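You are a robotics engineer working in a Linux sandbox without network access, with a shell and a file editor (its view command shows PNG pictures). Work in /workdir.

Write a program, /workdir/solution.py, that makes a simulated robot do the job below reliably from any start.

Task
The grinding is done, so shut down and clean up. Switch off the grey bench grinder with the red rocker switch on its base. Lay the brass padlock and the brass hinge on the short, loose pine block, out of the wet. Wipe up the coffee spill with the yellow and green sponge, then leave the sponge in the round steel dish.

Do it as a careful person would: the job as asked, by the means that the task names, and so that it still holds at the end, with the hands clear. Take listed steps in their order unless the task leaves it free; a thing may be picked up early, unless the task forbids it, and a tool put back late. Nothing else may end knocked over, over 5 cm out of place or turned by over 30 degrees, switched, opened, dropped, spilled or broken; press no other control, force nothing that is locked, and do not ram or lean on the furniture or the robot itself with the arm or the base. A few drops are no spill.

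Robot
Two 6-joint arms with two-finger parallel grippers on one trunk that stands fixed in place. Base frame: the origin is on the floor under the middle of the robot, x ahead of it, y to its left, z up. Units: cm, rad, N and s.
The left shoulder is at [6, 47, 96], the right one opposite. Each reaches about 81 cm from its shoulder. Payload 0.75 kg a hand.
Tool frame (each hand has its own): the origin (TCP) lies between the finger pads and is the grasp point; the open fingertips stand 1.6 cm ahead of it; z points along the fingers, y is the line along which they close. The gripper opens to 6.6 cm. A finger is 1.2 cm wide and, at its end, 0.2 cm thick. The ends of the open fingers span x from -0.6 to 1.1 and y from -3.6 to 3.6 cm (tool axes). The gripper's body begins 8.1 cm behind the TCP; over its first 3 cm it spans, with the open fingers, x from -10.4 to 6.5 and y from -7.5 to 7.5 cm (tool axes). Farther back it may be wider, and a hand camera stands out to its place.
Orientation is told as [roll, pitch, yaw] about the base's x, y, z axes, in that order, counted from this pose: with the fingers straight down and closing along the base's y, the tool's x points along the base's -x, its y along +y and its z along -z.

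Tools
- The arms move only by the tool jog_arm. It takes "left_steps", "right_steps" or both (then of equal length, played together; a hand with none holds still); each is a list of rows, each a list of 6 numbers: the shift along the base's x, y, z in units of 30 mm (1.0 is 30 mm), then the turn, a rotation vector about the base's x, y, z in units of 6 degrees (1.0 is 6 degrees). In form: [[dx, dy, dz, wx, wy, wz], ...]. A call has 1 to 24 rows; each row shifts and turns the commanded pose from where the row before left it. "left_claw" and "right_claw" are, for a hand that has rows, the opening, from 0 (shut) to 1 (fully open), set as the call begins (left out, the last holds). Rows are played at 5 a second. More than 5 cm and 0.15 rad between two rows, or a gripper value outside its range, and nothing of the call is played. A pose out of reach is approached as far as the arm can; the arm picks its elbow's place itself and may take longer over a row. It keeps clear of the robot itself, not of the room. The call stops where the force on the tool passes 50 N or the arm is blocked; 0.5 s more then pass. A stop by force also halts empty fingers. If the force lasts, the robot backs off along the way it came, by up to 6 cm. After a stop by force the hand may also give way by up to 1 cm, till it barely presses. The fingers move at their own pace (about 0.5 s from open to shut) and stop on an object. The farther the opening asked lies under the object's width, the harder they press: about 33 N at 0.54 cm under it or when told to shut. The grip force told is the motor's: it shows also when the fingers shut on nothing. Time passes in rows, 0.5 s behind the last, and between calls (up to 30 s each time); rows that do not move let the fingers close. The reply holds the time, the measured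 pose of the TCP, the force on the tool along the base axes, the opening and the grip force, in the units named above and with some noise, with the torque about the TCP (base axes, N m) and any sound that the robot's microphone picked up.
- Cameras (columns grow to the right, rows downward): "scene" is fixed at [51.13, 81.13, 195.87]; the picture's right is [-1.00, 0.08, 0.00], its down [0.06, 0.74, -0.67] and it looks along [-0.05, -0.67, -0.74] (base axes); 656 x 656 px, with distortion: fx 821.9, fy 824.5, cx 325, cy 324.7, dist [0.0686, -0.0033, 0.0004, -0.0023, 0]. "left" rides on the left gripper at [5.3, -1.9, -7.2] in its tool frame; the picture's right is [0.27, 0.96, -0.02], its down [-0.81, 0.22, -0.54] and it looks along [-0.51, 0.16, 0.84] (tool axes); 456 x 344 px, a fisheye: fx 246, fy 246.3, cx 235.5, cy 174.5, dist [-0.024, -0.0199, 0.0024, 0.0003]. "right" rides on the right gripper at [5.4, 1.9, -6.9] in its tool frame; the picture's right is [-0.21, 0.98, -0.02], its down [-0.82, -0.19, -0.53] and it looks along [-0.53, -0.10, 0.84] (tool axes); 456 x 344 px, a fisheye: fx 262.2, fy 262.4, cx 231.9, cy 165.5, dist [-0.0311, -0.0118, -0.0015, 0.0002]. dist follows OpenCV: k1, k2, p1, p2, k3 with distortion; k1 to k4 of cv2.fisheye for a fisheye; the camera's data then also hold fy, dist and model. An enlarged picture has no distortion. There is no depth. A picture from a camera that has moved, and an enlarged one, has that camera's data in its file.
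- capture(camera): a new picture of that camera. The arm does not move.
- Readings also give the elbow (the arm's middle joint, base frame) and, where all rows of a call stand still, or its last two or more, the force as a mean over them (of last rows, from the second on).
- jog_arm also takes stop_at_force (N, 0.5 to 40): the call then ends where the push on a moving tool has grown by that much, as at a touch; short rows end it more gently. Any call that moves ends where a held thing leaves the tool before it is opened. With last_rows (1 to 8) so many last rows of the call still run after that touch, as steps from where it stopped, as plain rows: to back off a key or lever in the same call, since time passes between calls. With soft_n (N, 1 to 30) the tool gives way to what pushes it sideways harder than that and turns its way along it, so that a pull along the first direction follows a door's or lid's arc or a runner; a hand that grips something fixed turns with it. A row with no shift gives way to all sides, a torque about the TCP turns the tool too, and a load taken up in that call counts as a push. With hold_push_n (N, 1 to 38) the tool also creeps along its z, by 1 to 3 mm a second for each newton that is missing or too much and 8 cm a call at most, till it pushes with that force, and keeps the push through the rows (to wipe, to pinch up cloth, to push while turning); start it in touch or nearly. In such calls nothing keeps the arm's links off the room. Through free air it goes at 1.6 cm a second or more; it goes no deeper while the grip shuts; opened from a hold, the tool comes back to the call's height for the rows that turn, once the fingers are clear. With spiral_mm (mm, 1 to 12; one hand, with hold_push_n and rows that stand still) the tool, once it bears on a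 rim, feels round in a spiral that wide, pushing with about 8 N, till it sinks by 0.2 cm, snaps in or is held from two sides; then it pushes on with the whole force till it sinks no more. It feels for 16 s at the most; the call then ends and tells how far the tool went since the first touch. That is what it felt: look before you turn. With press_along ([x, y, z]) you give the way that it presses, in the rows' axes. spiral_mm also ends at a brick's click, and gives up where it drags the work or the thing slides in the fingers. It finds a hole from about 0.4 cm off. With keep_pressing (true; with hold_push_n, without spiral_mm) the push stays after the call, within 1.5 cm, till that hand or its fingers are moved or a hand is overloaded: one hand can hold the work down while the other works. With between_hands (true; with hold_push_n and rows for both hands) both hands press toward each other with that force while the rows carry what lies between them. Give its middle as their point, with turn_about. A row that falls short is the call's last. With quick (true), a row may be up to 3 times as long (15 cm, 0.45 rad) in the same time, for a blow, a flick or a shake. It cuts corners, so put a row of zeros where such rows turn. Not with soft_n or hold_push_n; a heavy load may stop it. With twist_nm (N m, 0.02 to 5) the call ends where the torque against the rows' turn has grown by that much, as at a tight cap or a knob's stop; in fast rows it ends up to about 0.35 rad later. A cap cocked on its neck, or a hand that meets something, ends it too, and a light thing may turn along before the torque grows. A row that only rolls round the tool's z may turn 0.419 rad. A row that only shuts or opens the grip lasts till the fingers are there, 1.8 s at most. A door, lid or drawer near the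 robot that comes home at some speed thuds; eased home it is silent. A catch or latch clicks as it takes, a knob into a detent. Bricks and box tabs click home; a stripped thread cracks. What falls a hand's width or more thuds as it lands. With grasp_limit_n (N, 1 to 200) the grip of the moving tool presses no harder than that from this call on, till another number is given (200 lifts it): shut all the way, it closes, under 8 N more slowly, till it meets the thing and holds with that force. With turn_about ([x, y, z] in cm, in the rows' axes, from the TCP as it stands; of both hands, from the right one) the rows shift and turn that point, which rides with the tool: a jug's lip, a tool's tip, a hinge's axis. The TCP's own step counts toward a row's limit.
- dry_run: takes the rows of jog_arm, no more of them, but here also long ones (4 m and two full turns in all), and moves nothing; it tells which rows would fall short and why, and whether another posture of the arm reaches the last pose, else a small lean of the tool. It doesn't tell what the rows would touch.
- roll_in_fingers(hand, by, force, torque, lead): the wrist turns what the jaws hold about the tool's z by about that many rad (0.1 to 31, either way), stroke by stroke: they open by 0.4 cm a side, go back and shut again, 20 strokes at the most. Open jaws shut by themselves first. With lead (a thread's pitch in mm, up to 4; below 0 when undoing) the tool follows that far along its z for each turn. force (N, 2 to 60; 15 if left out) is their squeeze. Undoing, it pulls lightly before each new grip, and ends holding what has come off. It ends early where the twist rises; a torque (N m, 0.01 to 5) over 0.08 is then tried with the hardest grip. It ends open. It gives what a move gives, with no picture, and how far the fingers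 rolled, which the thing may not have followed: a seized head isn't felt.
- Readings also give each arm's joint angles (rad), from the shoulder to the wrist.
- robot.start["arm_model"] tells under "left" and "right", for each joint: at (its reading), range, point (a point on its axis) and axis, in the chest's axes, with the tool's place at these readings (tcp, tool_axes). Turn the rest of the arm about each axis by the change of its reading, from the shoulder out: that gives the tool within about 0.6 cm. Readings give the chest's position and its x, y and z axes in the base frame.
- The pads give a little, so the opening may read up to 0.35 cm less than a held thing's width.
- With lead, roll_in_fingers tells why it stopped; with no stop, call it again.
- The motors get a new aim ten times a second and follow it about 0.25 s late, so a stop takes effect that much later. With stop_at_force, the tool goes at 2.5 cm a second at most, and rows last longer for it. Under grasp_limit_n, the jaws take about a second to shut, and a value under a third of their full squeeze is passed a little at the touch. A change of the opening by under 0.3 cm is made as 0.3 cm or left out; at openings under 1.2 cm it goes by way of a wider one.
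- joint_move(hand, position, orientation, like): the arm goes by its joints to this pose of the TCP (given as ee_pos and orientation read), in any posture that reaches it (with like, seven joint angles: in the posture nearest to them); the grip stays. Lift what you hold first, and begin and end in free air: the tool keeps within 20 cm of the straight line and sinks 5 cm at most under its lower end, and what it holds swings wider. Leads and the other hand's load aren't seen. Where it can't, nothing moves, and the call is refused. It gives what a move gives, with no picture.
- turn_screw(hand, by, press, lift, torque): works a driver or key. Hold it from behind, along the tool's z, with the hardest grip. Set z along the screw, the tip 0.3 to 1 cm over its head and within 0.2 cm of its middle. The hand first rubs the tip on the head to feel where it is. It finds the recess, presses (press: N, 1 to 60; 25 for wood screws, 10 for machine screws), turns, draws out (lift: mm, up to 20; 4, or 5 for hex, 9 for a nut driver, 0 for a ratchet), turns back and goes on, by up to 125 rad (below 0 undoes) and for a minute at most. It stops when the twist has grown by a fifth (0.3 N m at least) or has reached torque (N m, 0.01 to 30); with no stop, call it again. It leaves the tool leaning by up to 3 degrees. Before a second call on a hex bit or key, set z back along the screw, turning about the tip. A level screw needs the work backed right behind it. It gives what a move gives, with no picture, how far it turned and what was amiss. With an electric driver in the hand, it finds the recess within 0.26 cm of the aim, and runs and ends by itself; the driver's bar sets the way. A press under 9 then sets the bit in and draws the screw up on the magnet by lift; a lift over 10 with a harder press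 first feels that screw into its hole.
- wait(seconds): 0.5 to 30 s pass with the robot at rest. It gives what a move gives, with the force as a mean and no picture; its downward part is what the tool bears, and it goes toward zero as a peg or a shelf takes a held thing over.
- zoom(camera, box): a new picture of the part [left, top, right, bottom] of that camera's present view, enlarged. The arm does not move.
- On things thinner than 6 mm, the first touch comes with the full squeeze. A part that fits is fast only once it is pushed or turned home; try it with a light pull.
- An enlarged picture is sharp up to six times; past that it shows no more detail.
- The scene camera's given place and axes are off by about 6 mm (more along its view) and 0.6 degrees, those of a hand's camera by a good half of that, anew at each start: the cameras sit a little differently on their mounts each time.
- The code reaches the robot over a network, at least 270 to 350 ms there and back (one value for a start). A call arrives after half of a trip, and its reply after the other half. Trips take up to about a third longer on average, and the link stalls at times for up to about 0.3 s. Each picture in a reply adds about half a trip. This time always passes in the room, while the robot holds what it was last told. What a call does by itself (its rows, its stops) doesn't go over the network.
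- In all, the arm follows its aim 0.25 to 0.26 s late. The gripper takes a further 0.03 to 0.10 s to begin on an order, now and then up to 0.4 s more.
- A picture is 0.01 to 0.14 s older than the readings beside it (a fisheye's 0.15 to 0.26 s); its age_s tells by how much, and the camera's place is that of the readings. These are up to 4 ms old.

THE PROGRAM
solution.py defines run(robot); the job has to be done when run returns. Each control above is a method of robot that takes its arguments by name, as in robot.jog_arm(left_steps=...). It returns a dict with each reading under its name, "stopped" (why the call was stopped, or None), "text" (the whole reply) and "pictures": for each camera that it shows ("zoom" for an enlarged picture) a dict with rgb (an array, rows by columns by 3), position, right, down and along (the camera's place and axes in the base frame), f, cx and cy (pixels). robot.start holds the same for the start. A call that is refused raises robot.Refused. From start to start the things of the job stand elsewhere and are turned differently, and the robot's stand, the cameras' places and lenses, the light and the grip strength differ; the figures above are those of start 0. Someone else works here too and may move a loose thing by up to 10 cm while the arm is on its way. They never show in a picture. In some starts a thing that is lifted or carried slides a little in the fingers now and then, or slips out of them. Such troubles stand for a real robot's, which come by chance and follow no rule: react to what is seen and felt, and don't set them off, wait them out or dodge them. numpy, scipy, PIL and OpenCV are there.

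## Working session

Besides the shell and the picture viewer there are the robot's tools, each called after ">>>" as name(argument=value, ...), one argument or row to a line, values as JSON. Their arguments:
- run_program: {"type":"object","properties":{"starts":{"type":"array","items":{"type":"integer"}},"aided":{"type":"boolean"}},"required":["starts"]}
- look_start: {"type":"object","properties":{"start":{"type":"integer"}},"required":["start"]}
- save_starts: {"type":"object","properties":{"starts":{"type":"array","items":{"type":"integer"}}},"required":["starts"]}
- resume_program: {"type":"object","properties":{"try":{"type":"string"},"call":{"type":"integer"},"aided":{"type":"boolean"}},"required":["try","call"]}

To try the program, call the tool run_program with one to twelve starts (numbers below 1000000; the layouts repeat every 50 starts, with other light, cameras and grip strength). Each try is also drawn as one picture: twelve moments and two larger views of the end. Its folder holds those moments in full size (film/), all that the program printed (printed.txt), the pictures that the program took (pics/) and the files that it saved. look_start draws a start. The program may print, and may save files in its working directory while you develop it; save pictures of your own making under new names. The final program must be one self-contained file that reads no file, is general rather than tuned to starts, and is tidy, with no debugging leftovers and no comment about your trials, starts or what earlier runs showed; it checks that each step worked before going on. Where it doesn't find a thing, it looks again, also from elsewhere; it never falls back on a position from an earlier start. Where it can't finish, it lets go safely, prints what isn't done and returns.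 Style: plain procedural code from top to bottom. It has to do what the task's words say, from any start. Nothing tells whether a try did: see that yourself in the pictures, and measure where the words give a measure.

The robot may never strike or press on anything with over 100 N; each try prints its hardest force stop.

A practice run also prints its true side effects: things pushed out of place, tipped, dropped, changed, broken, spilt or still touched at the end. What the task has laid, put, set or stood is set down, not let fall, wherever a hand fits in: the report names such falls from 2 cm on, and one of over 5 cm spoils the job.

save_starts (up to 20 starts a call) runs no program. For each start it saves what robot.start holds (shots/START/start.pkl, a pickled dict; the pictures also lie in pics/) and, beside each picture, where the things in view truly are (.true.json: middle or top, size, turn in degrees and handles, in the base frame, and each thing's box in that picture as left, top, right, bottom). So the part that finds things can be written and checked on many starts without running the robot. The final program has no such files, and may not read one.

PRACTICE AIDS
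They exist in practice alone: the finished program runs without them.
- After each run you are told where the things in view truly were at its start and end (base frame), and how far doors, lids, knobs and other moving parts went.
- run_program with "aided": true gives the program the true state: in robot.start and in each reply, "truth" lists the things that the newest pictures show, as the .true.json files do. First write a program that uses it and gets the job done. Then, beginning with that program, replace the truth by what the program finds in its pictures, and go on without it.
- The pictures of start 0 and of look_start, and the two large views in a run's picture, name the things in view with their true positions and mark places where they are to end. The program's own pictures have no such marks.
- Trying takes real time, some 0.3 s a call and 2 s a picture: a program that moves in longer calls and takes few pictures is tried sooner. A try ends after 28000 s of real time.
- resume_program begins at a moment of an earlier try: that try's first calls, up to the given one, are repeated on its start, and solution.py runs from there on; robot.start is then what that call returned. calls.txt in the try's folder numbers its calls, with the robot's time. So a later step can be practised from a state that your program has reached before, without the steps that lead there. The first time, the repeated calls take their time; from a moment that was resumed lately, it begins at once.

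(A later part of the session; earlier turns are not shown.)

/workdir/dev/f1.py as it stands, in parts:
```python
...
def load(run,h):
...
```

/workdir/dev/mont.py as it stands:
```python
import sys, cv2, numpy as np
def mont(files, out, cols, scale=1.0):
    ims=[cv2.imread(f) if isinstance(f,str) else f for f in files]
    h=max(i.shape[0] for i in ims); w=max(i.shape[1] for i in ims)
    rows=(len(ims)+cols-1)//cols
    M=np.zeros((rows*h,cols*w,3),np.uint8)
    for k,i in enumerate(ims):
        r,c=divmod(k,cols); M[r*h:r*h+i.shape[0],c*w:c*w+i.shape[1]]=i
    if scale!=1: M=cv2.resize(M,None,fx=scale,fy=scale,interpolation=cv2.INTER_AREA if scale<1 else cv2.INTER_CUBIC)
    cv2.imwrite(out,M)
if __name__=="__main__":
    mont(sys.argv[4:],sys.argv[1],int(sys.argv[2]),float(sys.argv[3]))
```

```bash
cd /workdir && cat src/3_hand.py; cat dev/hook.py; cat dev/mk.sh; cat dev/zm.py; ls; ls runs 2>/dev/null | tail
```

```text
# ---------------------------------------------------------------- where the hands really are

TIP = np.array([0.25, 0.0, 1.6])  # the middle of the fingers' ends, in tool axes
FINGER_EDGE = np.array([[-0.6, 0, 0.4], [-0.35, 0, 1.6], [0.85, 0, 1.6], [0.85, 0.15, 1.6],
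                        [1.5, 1.4, -1.4]])  # what the camera sees of a finger; y from its pad


def read_pose(reply, hand):
    """The TCP's place and the tool's axes as the motors tell them."""
    axes = Rotation.from_euler('xyz', reply[hand + '_orientation']).as_matrix() @ DOWN
    return np.array(reply[hand + '_ee_pos'], float), axes


def corrected(pose, error):
    """The fingertips' place and the tool's axes on the map, for a pose that the motors tell."""
    place, axes = pose
    return place + axes @ TIP + error[3:], Rotation.from_rotvec(error[:3]).as_matrix() @ axes


def hand_pose(rig, hand):
    return corrected(read_pose(rig['reply'], hand), rig[hand]['error'])


def posed(pic, tip, axes):
    """A hand's picture, given about its fingertips in tool axes, with the hand at this pose."""
    right, down, along = camera_axes(pic) @ axes.T
    return dict(pic, position=tip + axes @ pic['position'], right=right, down=down, along=along)


def camera_mount(start, hand):
    """The hand camera's given place and axes, about the fingertips and in tool axes."""
    pic = start['pictures'][hand]
    place, axes = read_pose(start, hand)
    right, down, along = camera_axes(pic) @ axes
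    return {'position': (pic['position'] - place) @ axes - TIP,
            'right': right, 'down': down, 'along': along}


def camera_seat(pic, lightness, gap):
    """The camera's true place on the hand, from the outline of the dark, open fingers."""
    edge = np.concatenate([np.linspace(a, b, 2 + int(6 * np.linalg.norm(b - a)))[1:]
                           for a, b in zip(FINGER_EDGE, FINGER_EDGE[1:])]) + [0, gap / 2, 0]
    points, outward = [], []
    for side in (1, -1):
        points.append(edge * [1, side, 1] - TIP)
        along = np.gradient(project(pic, points[-1]), axis=0)
        outward.append(side * along[:, ::-1] * [1, -1] / np.linalg.norm(along, axis=1)[:, None])
    points, outward = np.concatenate(points), np.concatenate(outward)
    shift = np.zeros(3)
    for step, width in ((0.12, 3.0), (0.06, 1.5), (0.02, 1.0)):
        shifts = shift + step * np.mgrid[-8:9, -8:9, -8:9].reshape(3, -1).T
        pixels = project(pic, points + shifts[:, None])
        outer, inner = (cv2.remap(lightness, (pixels + w * outward).astype(np.float32), None,
                                  cv2.INTER_LINEAR) for w in (width, -width))
        shift = shifts[np.argmax(((outer - inner) / (outer + inner + 60)).mean(1))]
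    return pic['position'] - shift


def clear_of_fingers(pic, gap):
    """The part of a hand's picture that lies within the lens' circle and beside the fingers."""
    usable = np.zeros(pic['rgb'].shape[:2], np.uint8)
    cv2.circle(usable, (round(pic['cx']), round(pic['cy'])), round(0.52 * usable.shape[1]), 1, -1)
    finger = np.r_[FINGER_EDGE, [[2.1, 2.6, -4.5], [0, 4, -8], [-3, 0, -8], [-1.3, 0, -3]]]
    for side in (1, -1):
        outline = project(pic, (finger + [0, gap / 2, 0]) * [1, side, 1] - TIP)
        cv2.fillPoly(usable, [np.rint(outline).astype(np.int32)], 0)
    return cv2.erode(usable, np.ones((5, 5), np.uint8))


def wood_colour(rgb):
    """The bench's colour, from pixels of which most show the bench."""
    warm = rgb[(rgb[:, 0] > 1.12 * rgb[:, 2]) & (rgb[:, 0] > 60)]
    if len(warm) < 20:
        return None
    return np.median(warm[warm[:, 0] >= np.percentile(warm[:, 0], 30)], 0)


def grain(pic, middle, half, res):
    """The fine pattern of the bare bench in a top view, where it shows, and the pixels' places."""
    rgb, shown, places = top_view(pic, middle, half, 0, res)
    bare = ~grow(~(shown & bare_wood(rgb, pic['wood'])), 2)
    light = np.log(rgb.sum(2, dtype=np.float32) + 12) * bare
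    fine, coarse = (blur(light, s) / (blur(bare, s) + 1e-6) for s in (0.9, 5))
    return np.clip((fine - coarse) * bare, -0.08, 0.08), bare, places


def register(chart, pic, pose, guess):
    """The error of a hand's read pose that lays its picture on the map, or None."""
    res, patch = 8, 16
    tip, axes = corrected(pose, guess)
    middle = tip - 4 * axes[:, 0]
    known, known_bare, places = grain(chart, middle, 22, res)
    error = guess
    for reach in (40, 12, 6):
        view = posed(pic, *corrected(pose, error))
        seen, seen_bare, _ = grain(view, middle, 22, res)
        padded = np.pad(known, reach)
        worth = (cv2.blur(np.float32(seen_bare), (2 * patch,) * 2) > 0.7) & grow(known_bare, reach)
        spots, found = [], []
        for row, column in np.argwhere(worth[patch:-patch:12, patch:-patch:12]) * 12:
            wide = 2 * (patch + reach)
            scores = cv2.matchTemplate(padded[row:row + wide, column:column + wide],
                                       seen[row:row + 2 * patch, column:column + 2 * patch],
                                       cv2.TM_CCOEFF_NORMED)
            _, score, _, peak = cv2.minMaxLoc(scores)
            if score > 0.45:
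                spots.append(places[row + patch, column + patch])
                found.append(spots[-1] + [(peak[0] - reach) / res, (peak[1] - reach) / res, 0])
        if len(spots) < 10:
            return None
        pixels = project(view, spots)

        def misfit(trial):
            misses = project(posed(pic, *corrected(pose, trial)), found) - pixels
            return np.r_[misses.ravel(), (trial - guess) * np.repeat([20, 0.7], 3)]

        for scale in (reach / 3, 1.5):
            error = least_squares(misfit, error, loss='cauchy', f_scale=scale).x
    agreeing = np.linalg.norm(misfit(error)[:-6].reshape(-1, 2), axis=1) < 2.5
    sound = agreeing.sum() >= 12 and agreeing.mean() > 0.55 and np.linalg.norm(error[:3]) < 0.2
    return error if sound else None


def locate_hand(rig, hand, shot):
    """Lay a hand's picture on the map and keep what it tells of the hand's pose."""
    arm, gap = rig[hand], rig['reply'][hand + '_finger_gap']
    pic = dict(shot, **arm['mount'])
    axes = camera_axes(shot).T @ camera_axes(pic)
    pose = shot['position'] - axes @ (pic['position'] + TIP), axes
    if gap > 6.5:
        arm['open views'].append(shot['rgb'].max(2))
        arm['seat'] = camera_seat(pic, np.mean(arm['open views'], 0, dtype=np.float32), gap)
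    pic['position'] = arm['seat']
    pic['usable'] = clear_of_fingers(pic, gap)
    tip, axes = corrected(pose, arm['error'])
    rgb, shown, _ = top_view(posed(pic, tip, axes), tip, 22, 0, 2)
    charted = top_view(rig['map'], tip, 22, 0, 2)[0]
    wood = wood_colour(rgb[shown & bare_wood(charted, rig['map']['wood'])])
    pic['wood'] = arm['wood'] = arm.get('wood', rig['map']['wood']) if wood is None else wood
    error = register(rig['map'], pic, pose, arm['error'])
    if error is not None:
        arm['error'] = error
    return dict(posed(pic, *corrected(pose, arm['error'])), located=error is not None)



# ---- dev hooks
import pickle, time
np.set_printoptions(precision=2,suppress=True,linewidth=170)
_STD=('time_s','left_','right_','chest','right joints','left joints')
_log=open('log.txt','w'); _n=[0]
def LOG(*a): print(*a,file=_log,flush=True)
def SHOW(rig,hand,tag='',out=print):
    r=rig['reply']; tip,axes=hand_pose(rig,hand); v=about_shoulder(hand,tip,axes)
    out(tag,'t%.0f'%r['time_s'],hand[0],tip-[0,0,BENCH],'r%.1f ylS'%v[0],np.r_[wrap(v[1]+v[3]),v[4:]].round(1),'W%.1f'%stretch(rig,hand,tip,axes),'F',np.round(r[hand+'_contact_force']),'gap',r[hand+'_finger_gap'],r[hand+'_finger_force'],[l[:200] for l in r['text'].split('\n') if not l.startswith(_STD)] or '')
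_jog=jog
def jog(rig,hand,rows,claw=None,**o):
    import sys
    ok=_jog(rig,hand,rows,claw,**o); f=sys._getframe(1)
    while f.f_code.co_name in('move','settle','set_claw'): f=f.f_back
    SHOW(rig,hand,'  %s[%d]'%(f.f_code.co_name,len(rows)),LOG)
    if not ok and not(f.f_code.co_name in('grip_sponge','sponge_clings') and 'left the' in rig['reply']['text']): SHOW(rig,hand,'STOP in %s'%f.f_code.co_name)
    return ok
def SZ(rig,P,rad=14):
    sc=rig['robot'].start['pictures']['scene']; u=project(dict(sc,model=None),P); r=rad*sc['f']/np.linalg.norm(np.array(P)-sc['position']); u=np.clip(u,r,656-r)
    z=rig['robot'].zoom(camera='scene',box=[int(u[0]-r),int(u[1]-r),int(u[0]+r),int(u[1]+r)]); _n[0]+=1
    cv2.imwrite('d%03d_z.png'%_n[0],z['pictures']['zoom']['rgb'][...,::-1]); return z
_look=look
def look(rig,hand):
    pic=_look(rig,hand); _n[0]+=1; e=rig[hand]['error']
    SHOW(rig,hand,'LOOK %d %s err %s %s'%(_n[0],pic['located'],np.degrees(e[:3]).round(1),e[3:]),LOG)
    cv2.imwrite('d%03d_%s.png'%(_n[0],hand[0]),pic['rgb'][...,::-1]); pickle.dump(pic,open('d%03d.pkl'%_n[0],'wb')); return pic
_survey=survey
def survey(rig):
    _survey(rig); _n[0]+=1; LOG('SURVEY',_n[0]); pickle.dump(rig['map'],open('map%03d.pkl'%_n[0],'wb'))
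def _fmt(o):
    if isinstance(o,dict): return '{'+' '.join('%s=%s'%(k[:3],_fmt(v)) for k,v in o.items())+'}' if len(o)<7 else '{..}'
    if isinstance(o,(tuple,list)): return '('+','.join(map(_fmt,o))+')' if len(o)<5 else '[%d]'%len(o)
    if isinstance(o,(float,np.floating)): return '%.2f'%o
    if isinstance(o,np.ndarray): return str(o.round(1)) if o.size<7 else 'arr%d'%len(o)
    return str(o)
def _trace(name):
    f=globals()[name]
    def g(*a,**k):
        r=f(*a,**k); LOG('>',name,*[x for x in a if isinstance(x,str)],'->',_fmt(a[0]['things'] if name=='take_stock' else r)); return r
    globals()[name]=g
for _f in 'take_stock spot find_rocker finger_lean pick put hover_over grip_dish pose_in_dish pose_on_block lies_on_block lies_in_dish search_bench still_wet dented_side grip_sponge'.split():
    if _f in globals(): _trace(_f)
_creep=creep
def creep(rig,hand,contact,way,*a,**k):
    r=_creep(rig,hand,contact,way,*a,**k); LOG('> creep ended',hand_pose(rig,hand)[0]-contact,'clicks',rig['clicks']); SZ(rig,hand_pose(rig,hand)[0]+4*way*[1,1,0],11); return r
_sp=scene_picture
def scene_picture(rig):
    import sys
    m=_sp(rig)
    if sys._getframe(1).f_code.co_name!='survey': _n[0]+=1; LOG('SCENE',_n[0]); pickle.dump(m,open('map%03d.pkl'%_n[0],'wb'))
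    return m
_lg=let_go
def let_go(rig,hand,name):
    p=hand_pose(rig,hand)[0]; _lg(rig,hand,name); SZ(rig,p,11)
_lob=lies_on_block
def lies_on_block(rig,name):
    b=rig['things'].get('block')
    if b: print('ON',name,*['%.2f%s'%(f['score'],within(b,f['place']).round(1)) for f in find(raised(rig['map'],4.4),name,b['place'],7,3)[:2]],name in rig['things'],end='; ')
    return _lob(rig,name)
_sw=still_wet
def still_wet(*a):
    r=_sw(*a); print('wet',len(r),end='; '); return r
_wi=within
def within(thing,place):
    import sys
    r=_wi(thing,place); f=sys._getframe(1)
    if f.f_code.co_name=='grip_sponge':
        L=f.f_locals; print('%s%.1f/%.0f'%('' if L['push'] else '|',r[0]+5.3,L['side']*wrap(thing['yaw']-heading(-hand_pose(L['rig'],L['hand'])[1][:,0]))),end=' ')
    return r
_gc=green_change
def green_change(*a):
    r=_gc(*a); print('g%.2f'%r,end=' '); return r
#!/bin/bash
# mk.sh [extra files]: solution.py = sources + dev hooks + extras; "mk.sh final" = sources only
cd /workdir
if [ "$1" = final ]; then cat src/[0-9]_*.py > solution.py; else cat src/[0-9]_*.py dev/hook.py "$@" > solution.py; fi
python3 -m py_compile solution.py && rm -rf __pycache__ && wc -l solution.py
import sys,glob,cv2,numpy as np; sys.path.insert(0,'/workdir/dev')
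from mont import mont
# zm.py size cols RUNGLOB:slice ...
size,cols=int(sys.argv[1]),int(sys.argv[2]); F=[]
for a in sys.argv[3:]:
    r,sl=a.split('@'); f=sorted(glob.glob(sorted(glob.glob('/workdir/runs/%s'%r))[-1]+'/d[0-9]*.png'))
    if ':' in sl: F+=eval('f['+sl+']')
    else: F+=[x for n in sl.split(',') for x in f if '/d%03d'%int(n) in x]
def one(i):
    m=cv2.imread(i)
    if m.shape[0]==m.shape[1]: c=m.shape[0]//8; m=m[c:-c]
    k=size/m.shape[1]; m=cv2.resize(m,None,fx=k,fy=k,interpolation=cv2.INTER_AREA); cv2.putText(m,i.split('start')[-1][:-4],(3,14),0,0.5,(0,255,255),1); return m
mont([one(i) for i in F],'/workdir/dev/m1.png',cols)
dev
pics
runs
shots
solution.py
src
start0
029_start26
029_start27
029_start33
029_start39
030_start0
030_start19
030_start25
030_start26
030_start39
030_start4
```

```bash
cd /workdir/runs/030_start25 && cat printed.txt | head -30; grep -nE '^>|LOOK|SURVEY|SCENE' log.txt | cut -c1-260 | head -90
```

```text
STOP in rise t117 l [44.46 19.67  8.27] r47.2 ylS [47.2 20.4 -0.2] W49.9 F [ 2. -2.  1.] gap 0.0 25.9 ['stopped in row 7 (left hand): the held thing left the tool; the commanded pose is now the measured one']
ON padlock 0.35[6.8 5. ] 0.33[ 6.1 -1.6] True; ON padlock 0.36[6.8 5. ] 0.33[-4.9 -1.3] True; ON padlock 1.11[ 1.6 -2.5] 0.44[ 1.1 -4.5] False; ON hinge 0.81[-3.2 -0.8] 0.59[-0.3 -1.1] True; |2.5/1 3.9/-0 wet 1078; Not done: wipe up the spill, leave the sponge in the dish
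3:SURVEY 1
4:> take_stock -> {spo={pla=[ 54.1 -41.8  86. ] yaw=40.00 siz=1.00 sco=1.46} dis={pla=[ 71.  -28.8  86. ] yaw=0 siz=1.02 sco=1.38} blo={pla=[47.9 -7.8 86. ] yaw=27.30 siz=1.00 sco=1.11} hin={pla=[37.1  7.8 86. ] yaw=-1.30 siz=1.04 sco=1.04} pad={pla=[44.2 20. 
5:> find_rocker -> [ 88.3 -33.5  88.8]
7:LOOK 2 True err [ 0.7 -0.2 -0.4] [ 0.87 -0.4  -0.28] t24 r [ 66.06 -37.81   9.6 ] r60.8 ylS [ 9.1 24.4  0.4] W55.0 F [-21.  -3.  -4.] gap 6.61 0.2 
8:> find_rocker -> [ 88.7 -33.4  88.8]
10:LOOK 3 True err [ 1.   0.2 -0.3] [ 1.19 -0.25 -0.59] t27 r [ 77.14 -35.27   6.37] r72.1 ylS [ 9.  39.3  0.6] W59.1 F [-29.  -6.  -4.] gap 6.61 0.1 
11:> find_rocker -> [ 89.2 -33.4  88.8]
12:> finger_lean right -> None
14:LOOK 4 True err [ 0.7 -0.7 -0.3] [ 1.21 -0.28 -0.6 ] t30 r [ 66.58 -34.93   9.49] r61.8 ylS [-35.6  37.   19.4] W51.0 F [21.  6. -1.] gap 3.3 0.1 
15:> spot dish -> {pla=[ 71. -29.  86.] yaw=0.00 siz=0.98 sco=0.77}
17:LOOK 5 True err [ 0.7 -0.7 -0.3] [ 1.22 -0.32 -0.63] t33 r [ 66.01 -35.98   6.84] r61.0 ylS [-36.1  34.7  20.8] W49.5 F [19.  7. -1.] gap 3.3 0.0 
18:> spot dish -> {pla=[ 70.9 -28.9  86. ] yaw=0.00 siz=1.00 sco=0.68}
22:> grip_dish right -> True
27:LOOK 6 True err [ 0.5 -1.1 -0.5] [ 1.27 -0.4  -0.7 ] t45 r [ 75.78 -38.32   2.19] r70.3 ylS [-35.3  36.2  21.5] W56.7 F [-27.  -5.   3.] gap 0.25 32.8 
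35:> creep ended [-0.35  0.01 -0.07] clicks 1
47:SURVEY 9
48:> take_stock -> {spo={pla=[ 54.1 -41.8  86. ] yaw=40.00 siz=1.00 sco=1.46} dis={pla=[ 70.8 -28.2  86. ] yaw=0 siz=1.02 sco=1.38} blo={pla=[47.9 -7.8 86. ] yaw=26.00 siz=1.00 sco=1.11} hin={pla=[37.1  7.8 86. ] yaw=-1.30 siz=1.04 sco=1.05} pad={pla=[44.2 20.
50:LOOK 10 True err [-0.6 -0.3  1.7] [ 0.34 -0.7  -0.72] t93 l [39.9  19.04  7.63] r43.9 ylS [47.7 20.3  0.3] W47.4 F [-11.  13.  -5.] gap 6.61 0.1 
51:> spot padlock -> {pla=[44.2 20.1 86. ] yaw=46.00 siz=1.06 sco=1.05}
53:LOOK 11 True err [-0.5 -0.3  1.8] [ 0.39 -0.66 -0.68] t96 l [43.25 19.05  5.53] r46.6 ylS [46.1 19.9  0.3] W48.5 F [-12.  11.  -1.] gap 6.61 0.1 
54:> spot padlock -> {pla=[44.2 20.1 86. ] yaw=47.30 siz=1.06 sco=1.11}
55:> hover_over left padlock -> ((0,0),20)
59:LOOK 12 True err [-0.7 -0.4  1.7] [ 0.39 -0.66 -0.68] t102 l [44.29 20.17  2.51] r46.8 ylS [47.4 19.7 -0.2] W47.6 F [-12.  10.  -0.] gap 5.91 0.0 
67:> creep ended [ 0.01 -0.02  0.19] clicks 1
69:> pick left padlock -> {gri=(0,0) lea=20 siz=1.06 hei=0.40 hom=([44.4 20.  86.4],arr3)}
72:> pose_on_block left padlock -> ([51.1 -4.6 86. ],296.00,35)
74:> put left padlock block -> None
77:SURVEY 14
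78:> take_stock -> {spo={pla=[ 54.1 -41.9  86. ] yaw=40.00 siz=1.00 sco=1.47} dis={pla=[ 70.8 -28.2  86. ] yaw=0 siz=1.02 sco=1.39} blo={pla=[47.9 -7.8 86. ] yaw=26.00 siz=1.00 sco=1.11} hin={pla=[37.1  7.8 86. ] yaw=-1.30 siz=1.04 sco=1.03} pad={pla=[44.2 18.
79:> lies_on_block padlock -> False
81:LOOK 15 True err [-0.6 -0.2  1.6] [ 0.39 -0.72 -0.71] t147 l [39.87 18.18  8.38] r44.5 ylS [54.  20.7  1. ] W49.1 F [-11.  13.  -4.] gap 6.61 0.0 
82:> spot padlock -> {pla=[44.2 18.5 86. ] yaw=54.70 siz=1.06 sco=1.10}
84:LOOK 16 True err [-0.6 -0.3  1.7] [ 0.4  -0.64 -0.7 ] t150 l [43.28 17.45  5.32] r47.6 ylS [55.  19.9  0.4] W50.6 F [-14.  12.  -1.] gap 6.61 0.0 
85:> spot padlock -> {pla=[44.2 18.6 86. ] yaw=56.00 siz=1.06 sco=1.13}
86:> hover_over left padlock -> ((0,0),20)
89:LOOK 17 True err [-0.6 -0.2  1.7] [ 0.42 -0.62 -0.7 ] t154 l [44.09 18.66  2.59] r47.5 ylS [55.9 20.  -0. ] W49.5 F [ 2. -4.  6.] gap 5.91 0.0 
98:> creep ended [ 0.03 -0.02  0.12] clicks 1
100:> pick left padlock -> {gri=(0,0) lea=20 siz=1.06 hei=0.30 hom=([44.3 18.5 86.3],arr3)}
102:> pose_on_block left padlock -> ([51.1 -4.6 86. ],296.00,35)
105:LOOK 19 False err [-0.6 -0.2  1.7] [ 0.42 -0.62 -0.7 ] t176 l [51.19 -4.72  6.47] r68.7 ylS [-63.8  34.3  -0.1] W58.8 F [ 29. -28.   1.] gap 4.23 32.2 
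106:> spot block -> {pla=[47.6 -7.2 86. ] yaw=27.30 siz=0.94 sco=0.27}
107:SCENE 20
108:> spot block -> {pla=[48.2 -0.5 86. ] yaw=-44.00 siz=0.94 sco=0.51}
109:> pose_on_block left padlock -> ([50.2 -2.4 86. ],-44.00,30)
111:LOOK 21 False err [-0.6 -0.2  1.7] [ 0.42 -0.62 -0.7 ] t182 l [50.07 -2.43  6.95] r66.2 ylS [-44.3  29.9   1.3] W57.6 F [ 20. -22.  -2.] gap 4.23 33.1 
112:> spot block -> {pla=[58.9 -4.5 86. ] yaw=-85.40 siz=1.06 sco=0.43}
113:SCENE 22
114:> spot block -> {pla=[60.1 -1.1 86. ] yaw=6.60 siz=0.98 sco=0.58}
115:> pose_on_block left padlock -> ([63.6  0.3 86. ],321.60,40)
121:LOOK 23 True err [-1.4 -0.   1.3] [ 0.71 -0.29 -0.64] t193 l [62.6   1.75  7.06] r72.5 ylS [-38.7  40.4  -0.7] W60.0 F [ 21. -16.  -1.] gap 4.23 32.5 
122:> spot block -> {pla=[61.5  3.  86. ] yaw=15.30 siz=0.94 sco=0.41}
123:SCENE 24
124:> spot block -> {pla=[52.5  7.4 86. ] yaw=-36.70 siz=1.04 sco=0.43}
125:> pose_on_block left padlock -> ([54.7  5.8 86. ],-36.70,25)
127:LOOK 25 True err [-1.2 -0.1  1.5] [ 0.73 -0.51 -0.7 ] t199 l [54.46  5.82  6.78] r63.6 ylS [-36.4  24.6   0.4] W57.0 F [ 14. -12.  -4.] gap 4.23 32.9 
128:> spot block -> {pla=[58.8  6.8 86. ] yaw=-79.40 siz=1.04 sco=0.29}
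129:SCENE 26
130:> spot block -> {pla=[62.2 -0.8 86. ] yaw=1.30 siz=0.94 sco=0.62}
131:> pose_on_block left padlock -> ([65.8  0.3 86. ],316.30,40)
137:LOOK 27 True err [-1.4  0.   1.4] [ 0.73 -0.35 -0.6 ] t210 l [63.08  2.73  7.57] r72.2 ylS [-43.8  40.2  -0.1] W60.0 F [-17.  12.  -4.] gap 4.23 33.0 
138:> spot block -> {pla=[63.6  3.5 86. ] yaw=17.30 siz=1.02 sco=0.41}
139:SCENE 28
140:> spot block -> {pla=[71.4  2.8 86. ] yaw=-82.70 siz=0.98 sco=0.47}
152:> creep ended [ 0.16 -0.05  0.27] clicks 1
156:> put left padlock block -> None
158:SURVEY 31
159:> take_stock -> {spo={pla=[ 54.1 -41.8  86. ] yaw=40.00 siz=1.00 sco=1.46} dis={pla=[ 70.8 -28.2  86. ] yaw=0 siz=1.02 sco=1.38} blo={pla=[47.9 -7.8 86. ] yaw=26.00 siz=1.00 sco=1.11} hin={pla=[37.1  7.8 86. ] yaw=-1.30 siz=1.04 sco=1.05} pad={pla=[44.1 18
160:> lies_on_block padlock -> False
162:LOOK 32 True err [-0.5 -0.1  1.7] [ 0.43 -0.74 -0.71] t262 l [39.58 17.2   8.27] r44.9 ylS [56.2 21.4  1. ] W49.8 F [-11.  14.  -5.] gap 6.61 0.0 
163:> spot padlock -> {pla=[44.1 18.1 86. ] yaw=56.00 siz=1.08 sco=1.09}
165:LOOK 33 True err [-0.5 -0.3  1.7] [ 0.41 -0.67 -0.69] t265 l [43.33 17.18  5.47] r47.8 ylS [55.9 20.   0.2] W50.9 F [-12.  11.  -2.] gap 6.61 0.1 
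166:> spot padlock -> {pla=[44.1 18.1 86. ] yaw=56.00 siz=1.06 sco=1.15}
167:> hover_over left padlock -> ((0,0),20)
171:LOOK 34 True err [-0.6 -0.3  1.6] [ 0.4  -0.65 -0.69] t272 l [44.21 18.05  2.48] r47.9 ylS [55.6 19.9  0.1] W50.0 F [-12.  11.   1.] gap 5.91 0.0 
179:> creep ended [-0.02  0.08  0.18] clicks 1
181:> pick left padlock -> {gri=(0,0) lea=20 siz=1.06 hei=0.35 hom=([44.1 18.2 86.4],arr3)}
183:> pose_on_block left padlock -> ([51.1 -4.6 86. ],296.00,35)
186:LOOK 36 False err [-0.6 -0.3  1.6] [ 0.4  -0.65 -0.69] t293 l [51.23 -4.71  6.45] r68.7 ylS [-64.2  34.6  -0.2] W58.8 F [ 30. -28.   1.] gap 4.23 32.2 
187:> spot block -> {pla=[ 55.  -10.8  86. ] yaw=-58.70 siz=0.96 sco=0.36}
188:SCENE 37
189:> spot block -> {pla=[48.4 -0.1 86. ] yaw=-44.00 siz=0.96 sco=0.52}
190:> pose_on_block left padlock -> ([50.3 -2.  86. ],-44.00,30)
192:LOOK 38 True err [-3.4  3.7 -2.3] [0.54 0.07 0.2 ] t299 l [50.54 -1.28  7.96] r65.7 ylS [-47.7  29.4  -3.5] W57.5 F [ 21. -25.  -2.] gap 4.23 33.6 
193:> spot block -> {pla=[55.5 -1.2 86. ] yaw=0.00 siz=1.02 sco=0.30}
194:SCENE 39
195:> spot block -> {pla=[60.1  2.8 86. ] yaw=7.30 siz=1.06 sco=0.58}
196:> pose_on_block left padlock -> ([63.6  4.2 86. ],322.30,40)
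198:LOOK 40 True err [-2.8  5.2 -3.6] [1.58 4.2  0.7 ] t305 l [64.58  8.28  7.39] r70.2 ylS [-39.1  38.5  -0.9] W58.9 F [-26.  20.  -3.] gap 4.23 32.8 
199:> spot block -> {pla=[62.5  6.8 86. ] yaw=12.00 siz=1.06 sco=0.38}
200:SCENE 41
```

```bash
cd /workdir && python3 - <<'E'
import pickle,cv2,sys
sys.path.insert(0,'dev')
from mont import mont
R='runs/030_start25/'
ims=[cv2.imread(R+'d019_l.png'),cv2.imread(R+'d036_l.png')]
m=pickle.load(open(R+'map020.pkl','rb'))['rgb'][...,::-1]
ims.append(cv2.resize(m,(656,656),interpolation=cv2.INTER_AREA))
m=pickle.load(open(R+'map014.pkl','rb'))['rgb'][...,::-1]
ims.append(cv2.resize(m,(656,656),interpolation=cv2.INTER_AREA))
mont(ims,'dev/m1.png',2)
E
grep -nE '^>|LOOK|SURVEY|SCENE' runs/030_start25/log.txt | cut -c1-200 | sed -n 90,125p; for s in 0 19 26 39; do echo == $s; grep -E '^> (spot (block|dish)|put)|SCENE' runs/030_start$s/log.txt | cut -c1-120; done
```

```text
200:SCENE 41
201:> spot block -> {pla=[47.8 -7.8 86. ] yaw=26.00 siz=0.98 sco=0.92}
202:> pose_on_block left padlock -> ([51.  -4.6 86. ],296.00,40)
204:LOOK 42 False err [-2.8  5.2 -3.6] [1.58 4.2  0.7 ] t312 l [50.9  -4.46  6.85] r68.3 ylS [-64.2  39.8  -0.6] W58.3 F [ 12. -18.  -4.] gap 4.23 32.8 
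205:> spot block -> {pla=[ 59.8 -17.2  86. ] yaw=-54.60 siz=1.06 sco=0.37}
206:SCENE 43
207:> spot block -> {pla=[48.  -7.6 86. ] yaw=27.30 siz=1.00 sco=0.52}
208:> pose_on_block left padlock -> ([51.2 -4.4 86. ],297.30,40)
219:> creep ended [ 0.02 -0.03  2.09] clicks 1
223:> put left padlock block -> None
225:SURVEY 46
226:> take_stock -> {spo={pla=[ 54.1 -41.8  86. ] yaw=40.00 siz=1.00 sco=1.46} dis={pla=[ 70.8 -28.2  86. ] yaw=0 siz=1.02 sco=1.38} blo={pla=[47.9 -7.8 86. ] yaw=27.30 siz=1.00 sco=0.99} hin={pla=[37
227:> lies_on_block padlock -> True
229:LOOK 47 True err [-0.8  0.1  1.7] [ 0.51 -0.79 -0.72] t354 l [31.06  5.71  7.23] r48.3 ylS [ 3.8 24.9  2.4] W48.1 F [-6. 17. -3.] gap 6.61 0.2 
230:> spot hinge -> {pla=[37.   7.8 86. ] yaw=-1.30 siz=1.02 sco=1.05}
232:LOOK 48 True err [-0.8 -0.   1.8] [ 0.52 -0.78 -0.71] t358 l [35.5   7.79  5.23] r49.1 ylS [-0.6 19.8  0.2] W47.2 F [  8. -18.   1.] gap 6.61 0.1 
233:> spot hinge -> {pla=[37.1  7.8 86. ] yaw=-1.30 siz=1.02 sco=1.06}
234:> hover_over left hinge -> ((0,0),20)
238:LOOK 49 True err [-0.8  0.   1.9] [ 0.53 -0.76 -0.7 ] t364 l [37.1   7.62  1.96] r50.2 ylS [-1.4 20.3 -0. ] W46.8 F [-8. 13.  0.] gap 2.8 0.1 
246:> creep ended [ 0.09 -0.15  0.16] clicks 1
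248:> pick left hinge -> {gri=(0,0) lea=20 siz=1.02 hei=0.54 hom=([37.2  7.5 86.5],arr3)}
250:> pose_on_block left hinge -> ([45.  -9.2 86. ],297.30,35)
252:LOOK 51 True err [-1.1  0.5  1.7] [ 0.79 -0.52 -0.53] t382 l [45.24 -8.97  6.65] r68.4 ylS [-63.4  34.5  -1.8] W58.0 F [-20.  25.  -6.] gap 0.62 33.0 
253:> spot block -> {pla=[47.8 -7.6 86. ] yaw=26.60 siz=1.00 sco=0.41}
254:SCENE 52
255:> spot block -> {pla=[47.6 -8.2 86. ] yaw=26.70 siz=1.06 sco=0.59}
256:> pose_on_block left hinge -> ([44.8 -9.7 86. ],296.70,35)
263:> creep ended [ 0.08 -0.1   1.25] clicks 1
267:> put left hinge block -> None
269:SURVEY 55
270:> take_stock -> {spo={pla=[ 54.1 -41.8  86. ] yaw=40.00 siz=1.00 sco=1.46} dis={pla=[ 70.8 -28.2  86. ] yaw=0 siz=1.02 sco=1.38} blo={pla=[47.9 -7.8 86. ] yaw=27.30 siz=1.00 sco=0.83} hin={pla=[66
271:> lies_on_block hinge -> True
273:LOOK 56 True err [ 0.4  0.2 -0.4] [ 1.33 -0.6  -0.59] t422 r [ 47.74 -44.84   8.7 ] r41.8 ylS [40.1 19.   2.2] W40.8 F [-11.   1.  -0.] gap 6.61 0.0 
274:> spot sponge -> {pla=[ 53.9 -42.1  86. ] yaw=40.00 siz=1.00 sco=1.52}
276:LOOK 57 True err [ 0.5  0.3 -0.3] [ 1.35 -0.56 -0.61] t425 r [ 51.73 -43.64   5.07] r45.8 ylS [40.3 19.8  0.2] W42.1 F [-13.  -0.  -0.] gap 6.61 0.0 
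277:> spot sponge -> {pla=[ 53.9 -42.1  86. ] yaw=40.00 siz=1.00 sco=1.56}
== 0
> spot dish -> {pla=[ 78.1 -20.4  86. ] yaw=0.00 siz=1.04 sco=0.27}
> spot dish -> {pla=[56.5 -8.4 86. ] yaw=0.00 siz=0.98 sco=0.76}
> spot dish -> {pla=[56.4 -8.2 86. ] yaw=0.00 siz=1.00 sco=0.72}
> spot block -> {pla=[39.8  6.6 86. ] yaw=54.00 siz=0.98 sco=0.63}
> put left padlock block -> None
> spot block -> {pla=[40.   6.4 86. ] yaw=55.30 siz=1.04 sco=0.47}
SCENE 26
> spot block -> {pla=[41.4  8.8 86. ] yaw=54.70 siz=1.00 sco=0.63}
> spot block -> {pla=[42.1  9.8 86. ] yaw=53.40 siz=0.98 sco=0.44}
SCENE 28
> spot block -> {pla=[40.2  7.1 86. ] yaw=53.40 siz=1.02 sco=0.51}
> spot block -> {pla=[40.   6.4 86. ] yaw=54.70 siz=1.06 sco=0.44}
SCENE 30
> spot block -> {pla=[39.9  6.2 86. ] yaw=53.40 siz=1.06 sco=0.53}
> spot block -> {pla=[40.   6.4 86. ] yaw=55.30 siz=1.06 sco=0.44}
SCENE 32
> spot block -> {pla=[41.6  8.6 86. ] yaw=54.00 siz=1.04 sco=0.62}
> spot block -> {pla=[42.1  9.6 86. ] yaw=54.00 siz=0.98 sco=0.43}
SCENE 34
> spot block -> {pla=[41.   7.9 86. ] yaw=55.30 siz=1.10 sco=0.49}
> put left hinge block -> None
> spot block -> {pla=[40.   6.4 86. ] yaw=55.30 siz=1.04 sco=0.47}
SCENE 43
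> spot block -> {pla=[41.4  8.8 86. ] yaw=54.70 siz=1.00 sco=0.64}
> spot block -> {pla=[42.1  9.8 86. ] yaw=53.40 siz=0.98 sco=0.44}
SCENE 45
> spot block -> {pla=[40.2  7.1 86. ] yaw=53.40 siz=1.02 sco=0.47}
> spot block -> {pla=[40.   6.2 86. ] yaw=54.70 siz=1.06 sco=0.43}
SCENE 47
> spot block -> {pla=[40.   6.5 86. ] yaw=54.70 siz=1.04 sco=0.55}
> put left hinge block -> None
SCENE 57
> spot dish -> {pla=[56.1 -7.9 86. ] yaw=0.00 siz=0.98 sco=0.42}
SCENE 59
> spot dish -> {pla=[56.4 -7.8 86. ] yaw=0.00 siz=1.00 sco=1.00}
> put right sponge dish -> None
== 19
> spot block -> {pla=[33.3 11.  86. ] yaw=122.70 siz=0.94 sco=0.26}
SCENE 19
> spot block -> {pla=[33.4 11.4 86. ] yaw=124.00 siz=0.96 sco=0.95}
> put left padlock block -> None
> spot block -> {pla=[33.1 14.9 86. ] yaw=121.30 siz=0.94 sco=0.23}
SCENE 28
> spot block -> {pla=[33.4 11.4 86. ] yaw=124.60 siz=0.96 sco=0.77}
> put left hinge block -> None
SCENE 38
> spot dish -> {pla=[ 70.8 -14.9  86. ] yaw=0.00 siz=0.94 sco=0.41}
SCENE 40
> spot dish -> {pla=[ 71.1 -14.4  86. ] yaw=0.00 siz=0.98 sco=0.72}
> put right sponge dish -> None
== 26
> spot dish -> {pla=[72.4 40.1 86. ] yaw=0.00 siz=1.00 sco=0.75}
> spot dish -> {pla=[72.4 40.1 86. ] yaw=0.00 siz=1.00 sco=0.68}
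> spot block -> {pla=[28.8 78.9 86. ] yaw=-0.70 siz=0.96 sco=0.22}
SCENE 15
> spot block -> {pla=[41.9 62.8 86. ] yaw=4.00 siz=1.00 sco=0.92}
> spot block -> {pla=[41.5 63.1 86. ] yaw=4.00 siz=1.06 sco=0.45}
SCENE 17
> spot block -> {pla=[41.9 62.8 86. ] yaw=4.00 siz=1.00 sco=0.76}
> put left padlock block -> None
> spot block -> {pla=[38.4 62.6 86. ] yaw=5.30 siz=1.00 sco=0.38}
SCENE 26
> spot block -> {pla=[41.6 62.8 86. ] yaw=4.00 siz=1.00 sco=0.76}
> put left hinge block -> None
SCENE 36
> spot dish -> {pla=[71.4 39.6 86. ] yaw=0.00 siz=0.98 sco=0.57}
> put left sponge dish -> None
== 39
> spot dish -> {pla=[62.5 37.5 86. ] yaw=0.00 siz=0.98 sco=0.69}
> spot dish -> {pla=[62.2 37.8 86. ] yaw=0.00 siz=0.96 sco=0.73}
> spot block -> {pla=[32.5 50.8 86. ] yaw=60.00 siz=0.98 sco=0.82}
> put left padlock block -> None
> spot block -> {pla=[32.5 50.8 86. ] yaw=58.70 siz=0.98 sco=0.60}
> put left hinge block -> None
SCENE 32
> spot dish -> {pla=[61.2 36.6 86. ] yaw=0.00 siz=0.98 sco=0.50}
SCENE 34
> spot dish -> {pla=[61.4 36.6 86. ] yaw=0.00 siz=1.00 sco=0.99}
> put left sponge dish -> None
```

View /workdir/dev/m1.png

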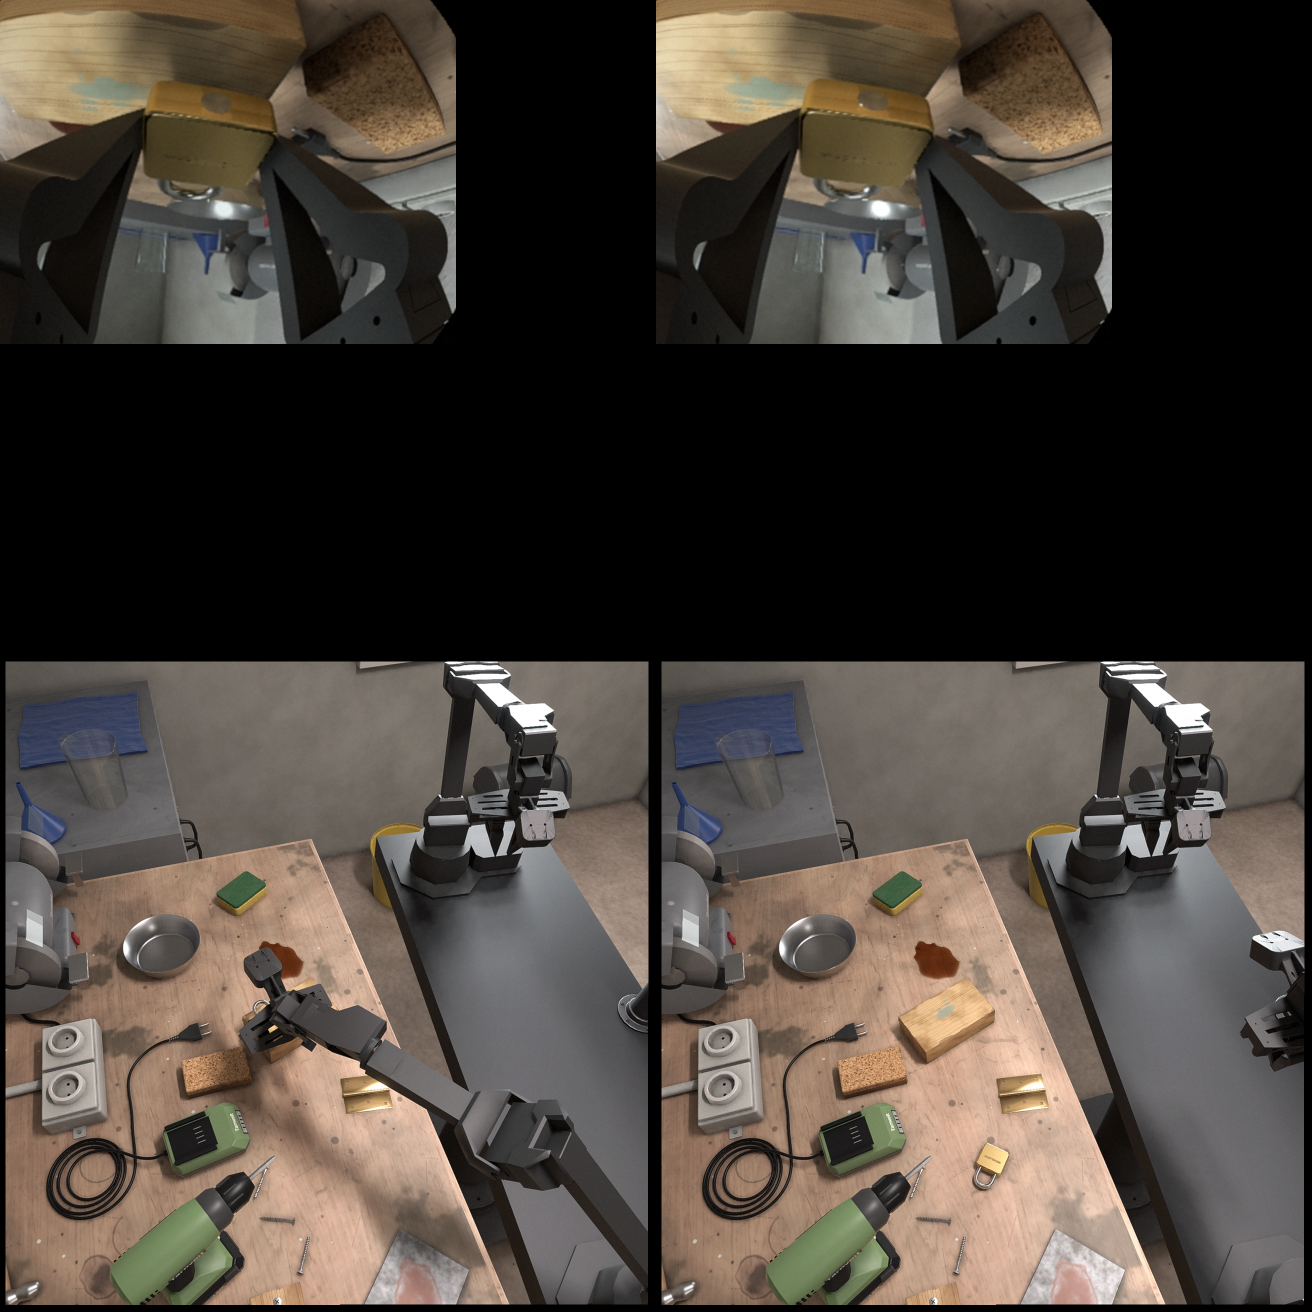

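```bash
cd /workdir && ls runs/030_start25 | grep -vE '^(d[0-9]|map)' ; cat dev/ds.py; cat dev/common.py; grep -l "left the tool" runs/*/printed.txt | wc -l; grep -h "left the tool" runs/*/printed.txt | grep -E "gap 0\.0" | cut -c1-120 | head -30
```

```text
calls.txt
film
film.png
log.txt
pics
printed.txt
solution.py
import sys,glob,pickle,time,numpy as np,cv2
sys.path.insert(0,'/workdir/dev')
from mont import mont
np.set_printoptions(precision=2,suppress=True,linewidth=170)
for f in sorted(glob.glob('/workdir/src/[0-9]_*.py')): exec(compile(open(f).read(),f,'exec'))
import lib0
def load(s): return pickle.load(open(sorted(glob.glob(f'/workdir/runs/01[01]_start{s}/data.pkl'))[-1],'rb'))
def old_map(D):
    sc=D[0]['pic']; m={k:sc[k] for k in('position','right','down','along')}; m.update(f=2*sc['f'],cx=2*sc['cx'],cy=2*sc['cy'])
    u,v=np.meshgrid(np.arange(1312),np.arange(1312)); P=np.dstack([(u-m['cx'])/m['f'],(v-m['cy'])/m['f'],np.ones(u.shape)])@camera_axes(m)+m['position']
    rgb=np.zeros((1312,1312,3),np.uint8); ok=np.zeros((1312,1312),np.uint8)
    for d in D[:3]:
        q=lib0.project(d['pic'],P).astype(np.float32); o=((q>0)&(q<655)).all(-1); rgb[o]=cv2.remap(d['pic']['rgb'],q,None,cv2.INTER_LINEAR)[o]; ok[o]=1
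    m['rgb']=rgb; m['usable']=ok
    im,sh,_=top_view(m,(50,20),(22,70),0,2); c=im[sh].astype(float); c=c[(c[:,0]>1.2*c[:,2])&(c[:,0]>80)]; m['wood']=np.median(c,0)
    return m
def true_things(T):
    o={}
    def rect(t):
        c=np.array(t['corners']); a=max(c[0,:2]-c[1,:2],c[1,:2]-c[2,:2],key=np.linalg.norm); return heading(a)
    if 'pine block' in T: t=T['pine block']; o['block']=(np.array(t['centre']),t['yaw']+(0 if t['size'][0]>t['size'][1] else 90),1)
    if 'sponge' in T: t=T['sponge']; o['sponge']=(np.array(t['centre']),rect(t),1)
    if 'steel parts dish' in T: o['dish']=(np.array(T['steel parts dish']['centre']),0,1)
    if 'hinge' in T: t=T['hinge']; o['hinge']=(np.array(t['centre'])-unit(t['yaw'])*(t['size'][0]/2-.35),t['yaw']+90,t['size'][1]/6.3)
    if 'padlock' in T: t=T['padlock']; k=t['size'][0]/4; o['padlock']=(np.array(t['centre'])-unit(t['yaw']+90)*1.32*k,t['yaw']+90,k)
    if 'bench grinder switch' in T: o['rocker']=(np.array(T['bench grinder switch']['centre']),0,1)
    return o
def draw(im,pic,name,th,col=(0,255,255),k=1,base=0):
    top,foot,others=shape(name); R=Rotation.from_euler('z',th['yaw'],degrees=True).as_matrix()
    for l in [top]+others:
        l=np.concatenate([np.linspace(a,b,4) for a,b in zip(l,l[1:])])
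        cv2.polylines(im,[np.rint(((project(pic,l*[th['size'],th['size'],1]@R.T+th['place'])+.5)*k-.5)*16).astype(np.int32)],False,col,1,cv2.LINE_AA,4)
OLD=(1,2,6,7,9,10,14,15,24,26,28,39)
import json,pickle,glob,numpy as np
def truth(s):
    T={}
    for c in ('scene','left','right'):
        for t in json.load(open(f'/workdir/shots/{s}/pics/000_{c}.true.json'))['things']:
            T.setdefault(t['name'],t)
    return T
def start(s): return pickle.load(open(f'/workdir/shots/{s}/start.pkl','rb'))
20
STOP in rise t82 r [ 44.23 -33.95   3.99] r40.4 ylS [-0.2 16.6 -1.5] W37.4 F [-4. -2. -2.] gap 0.0 0.0 ['stopped in row 
STOP in rise t117 l [44.46 19.67  8.27] r47.2 ylS [47.2 20.4 -0.2] W49.9 F [ 2. -2.  1.] gap 0.0 25.9 ['stopped in row 7
```

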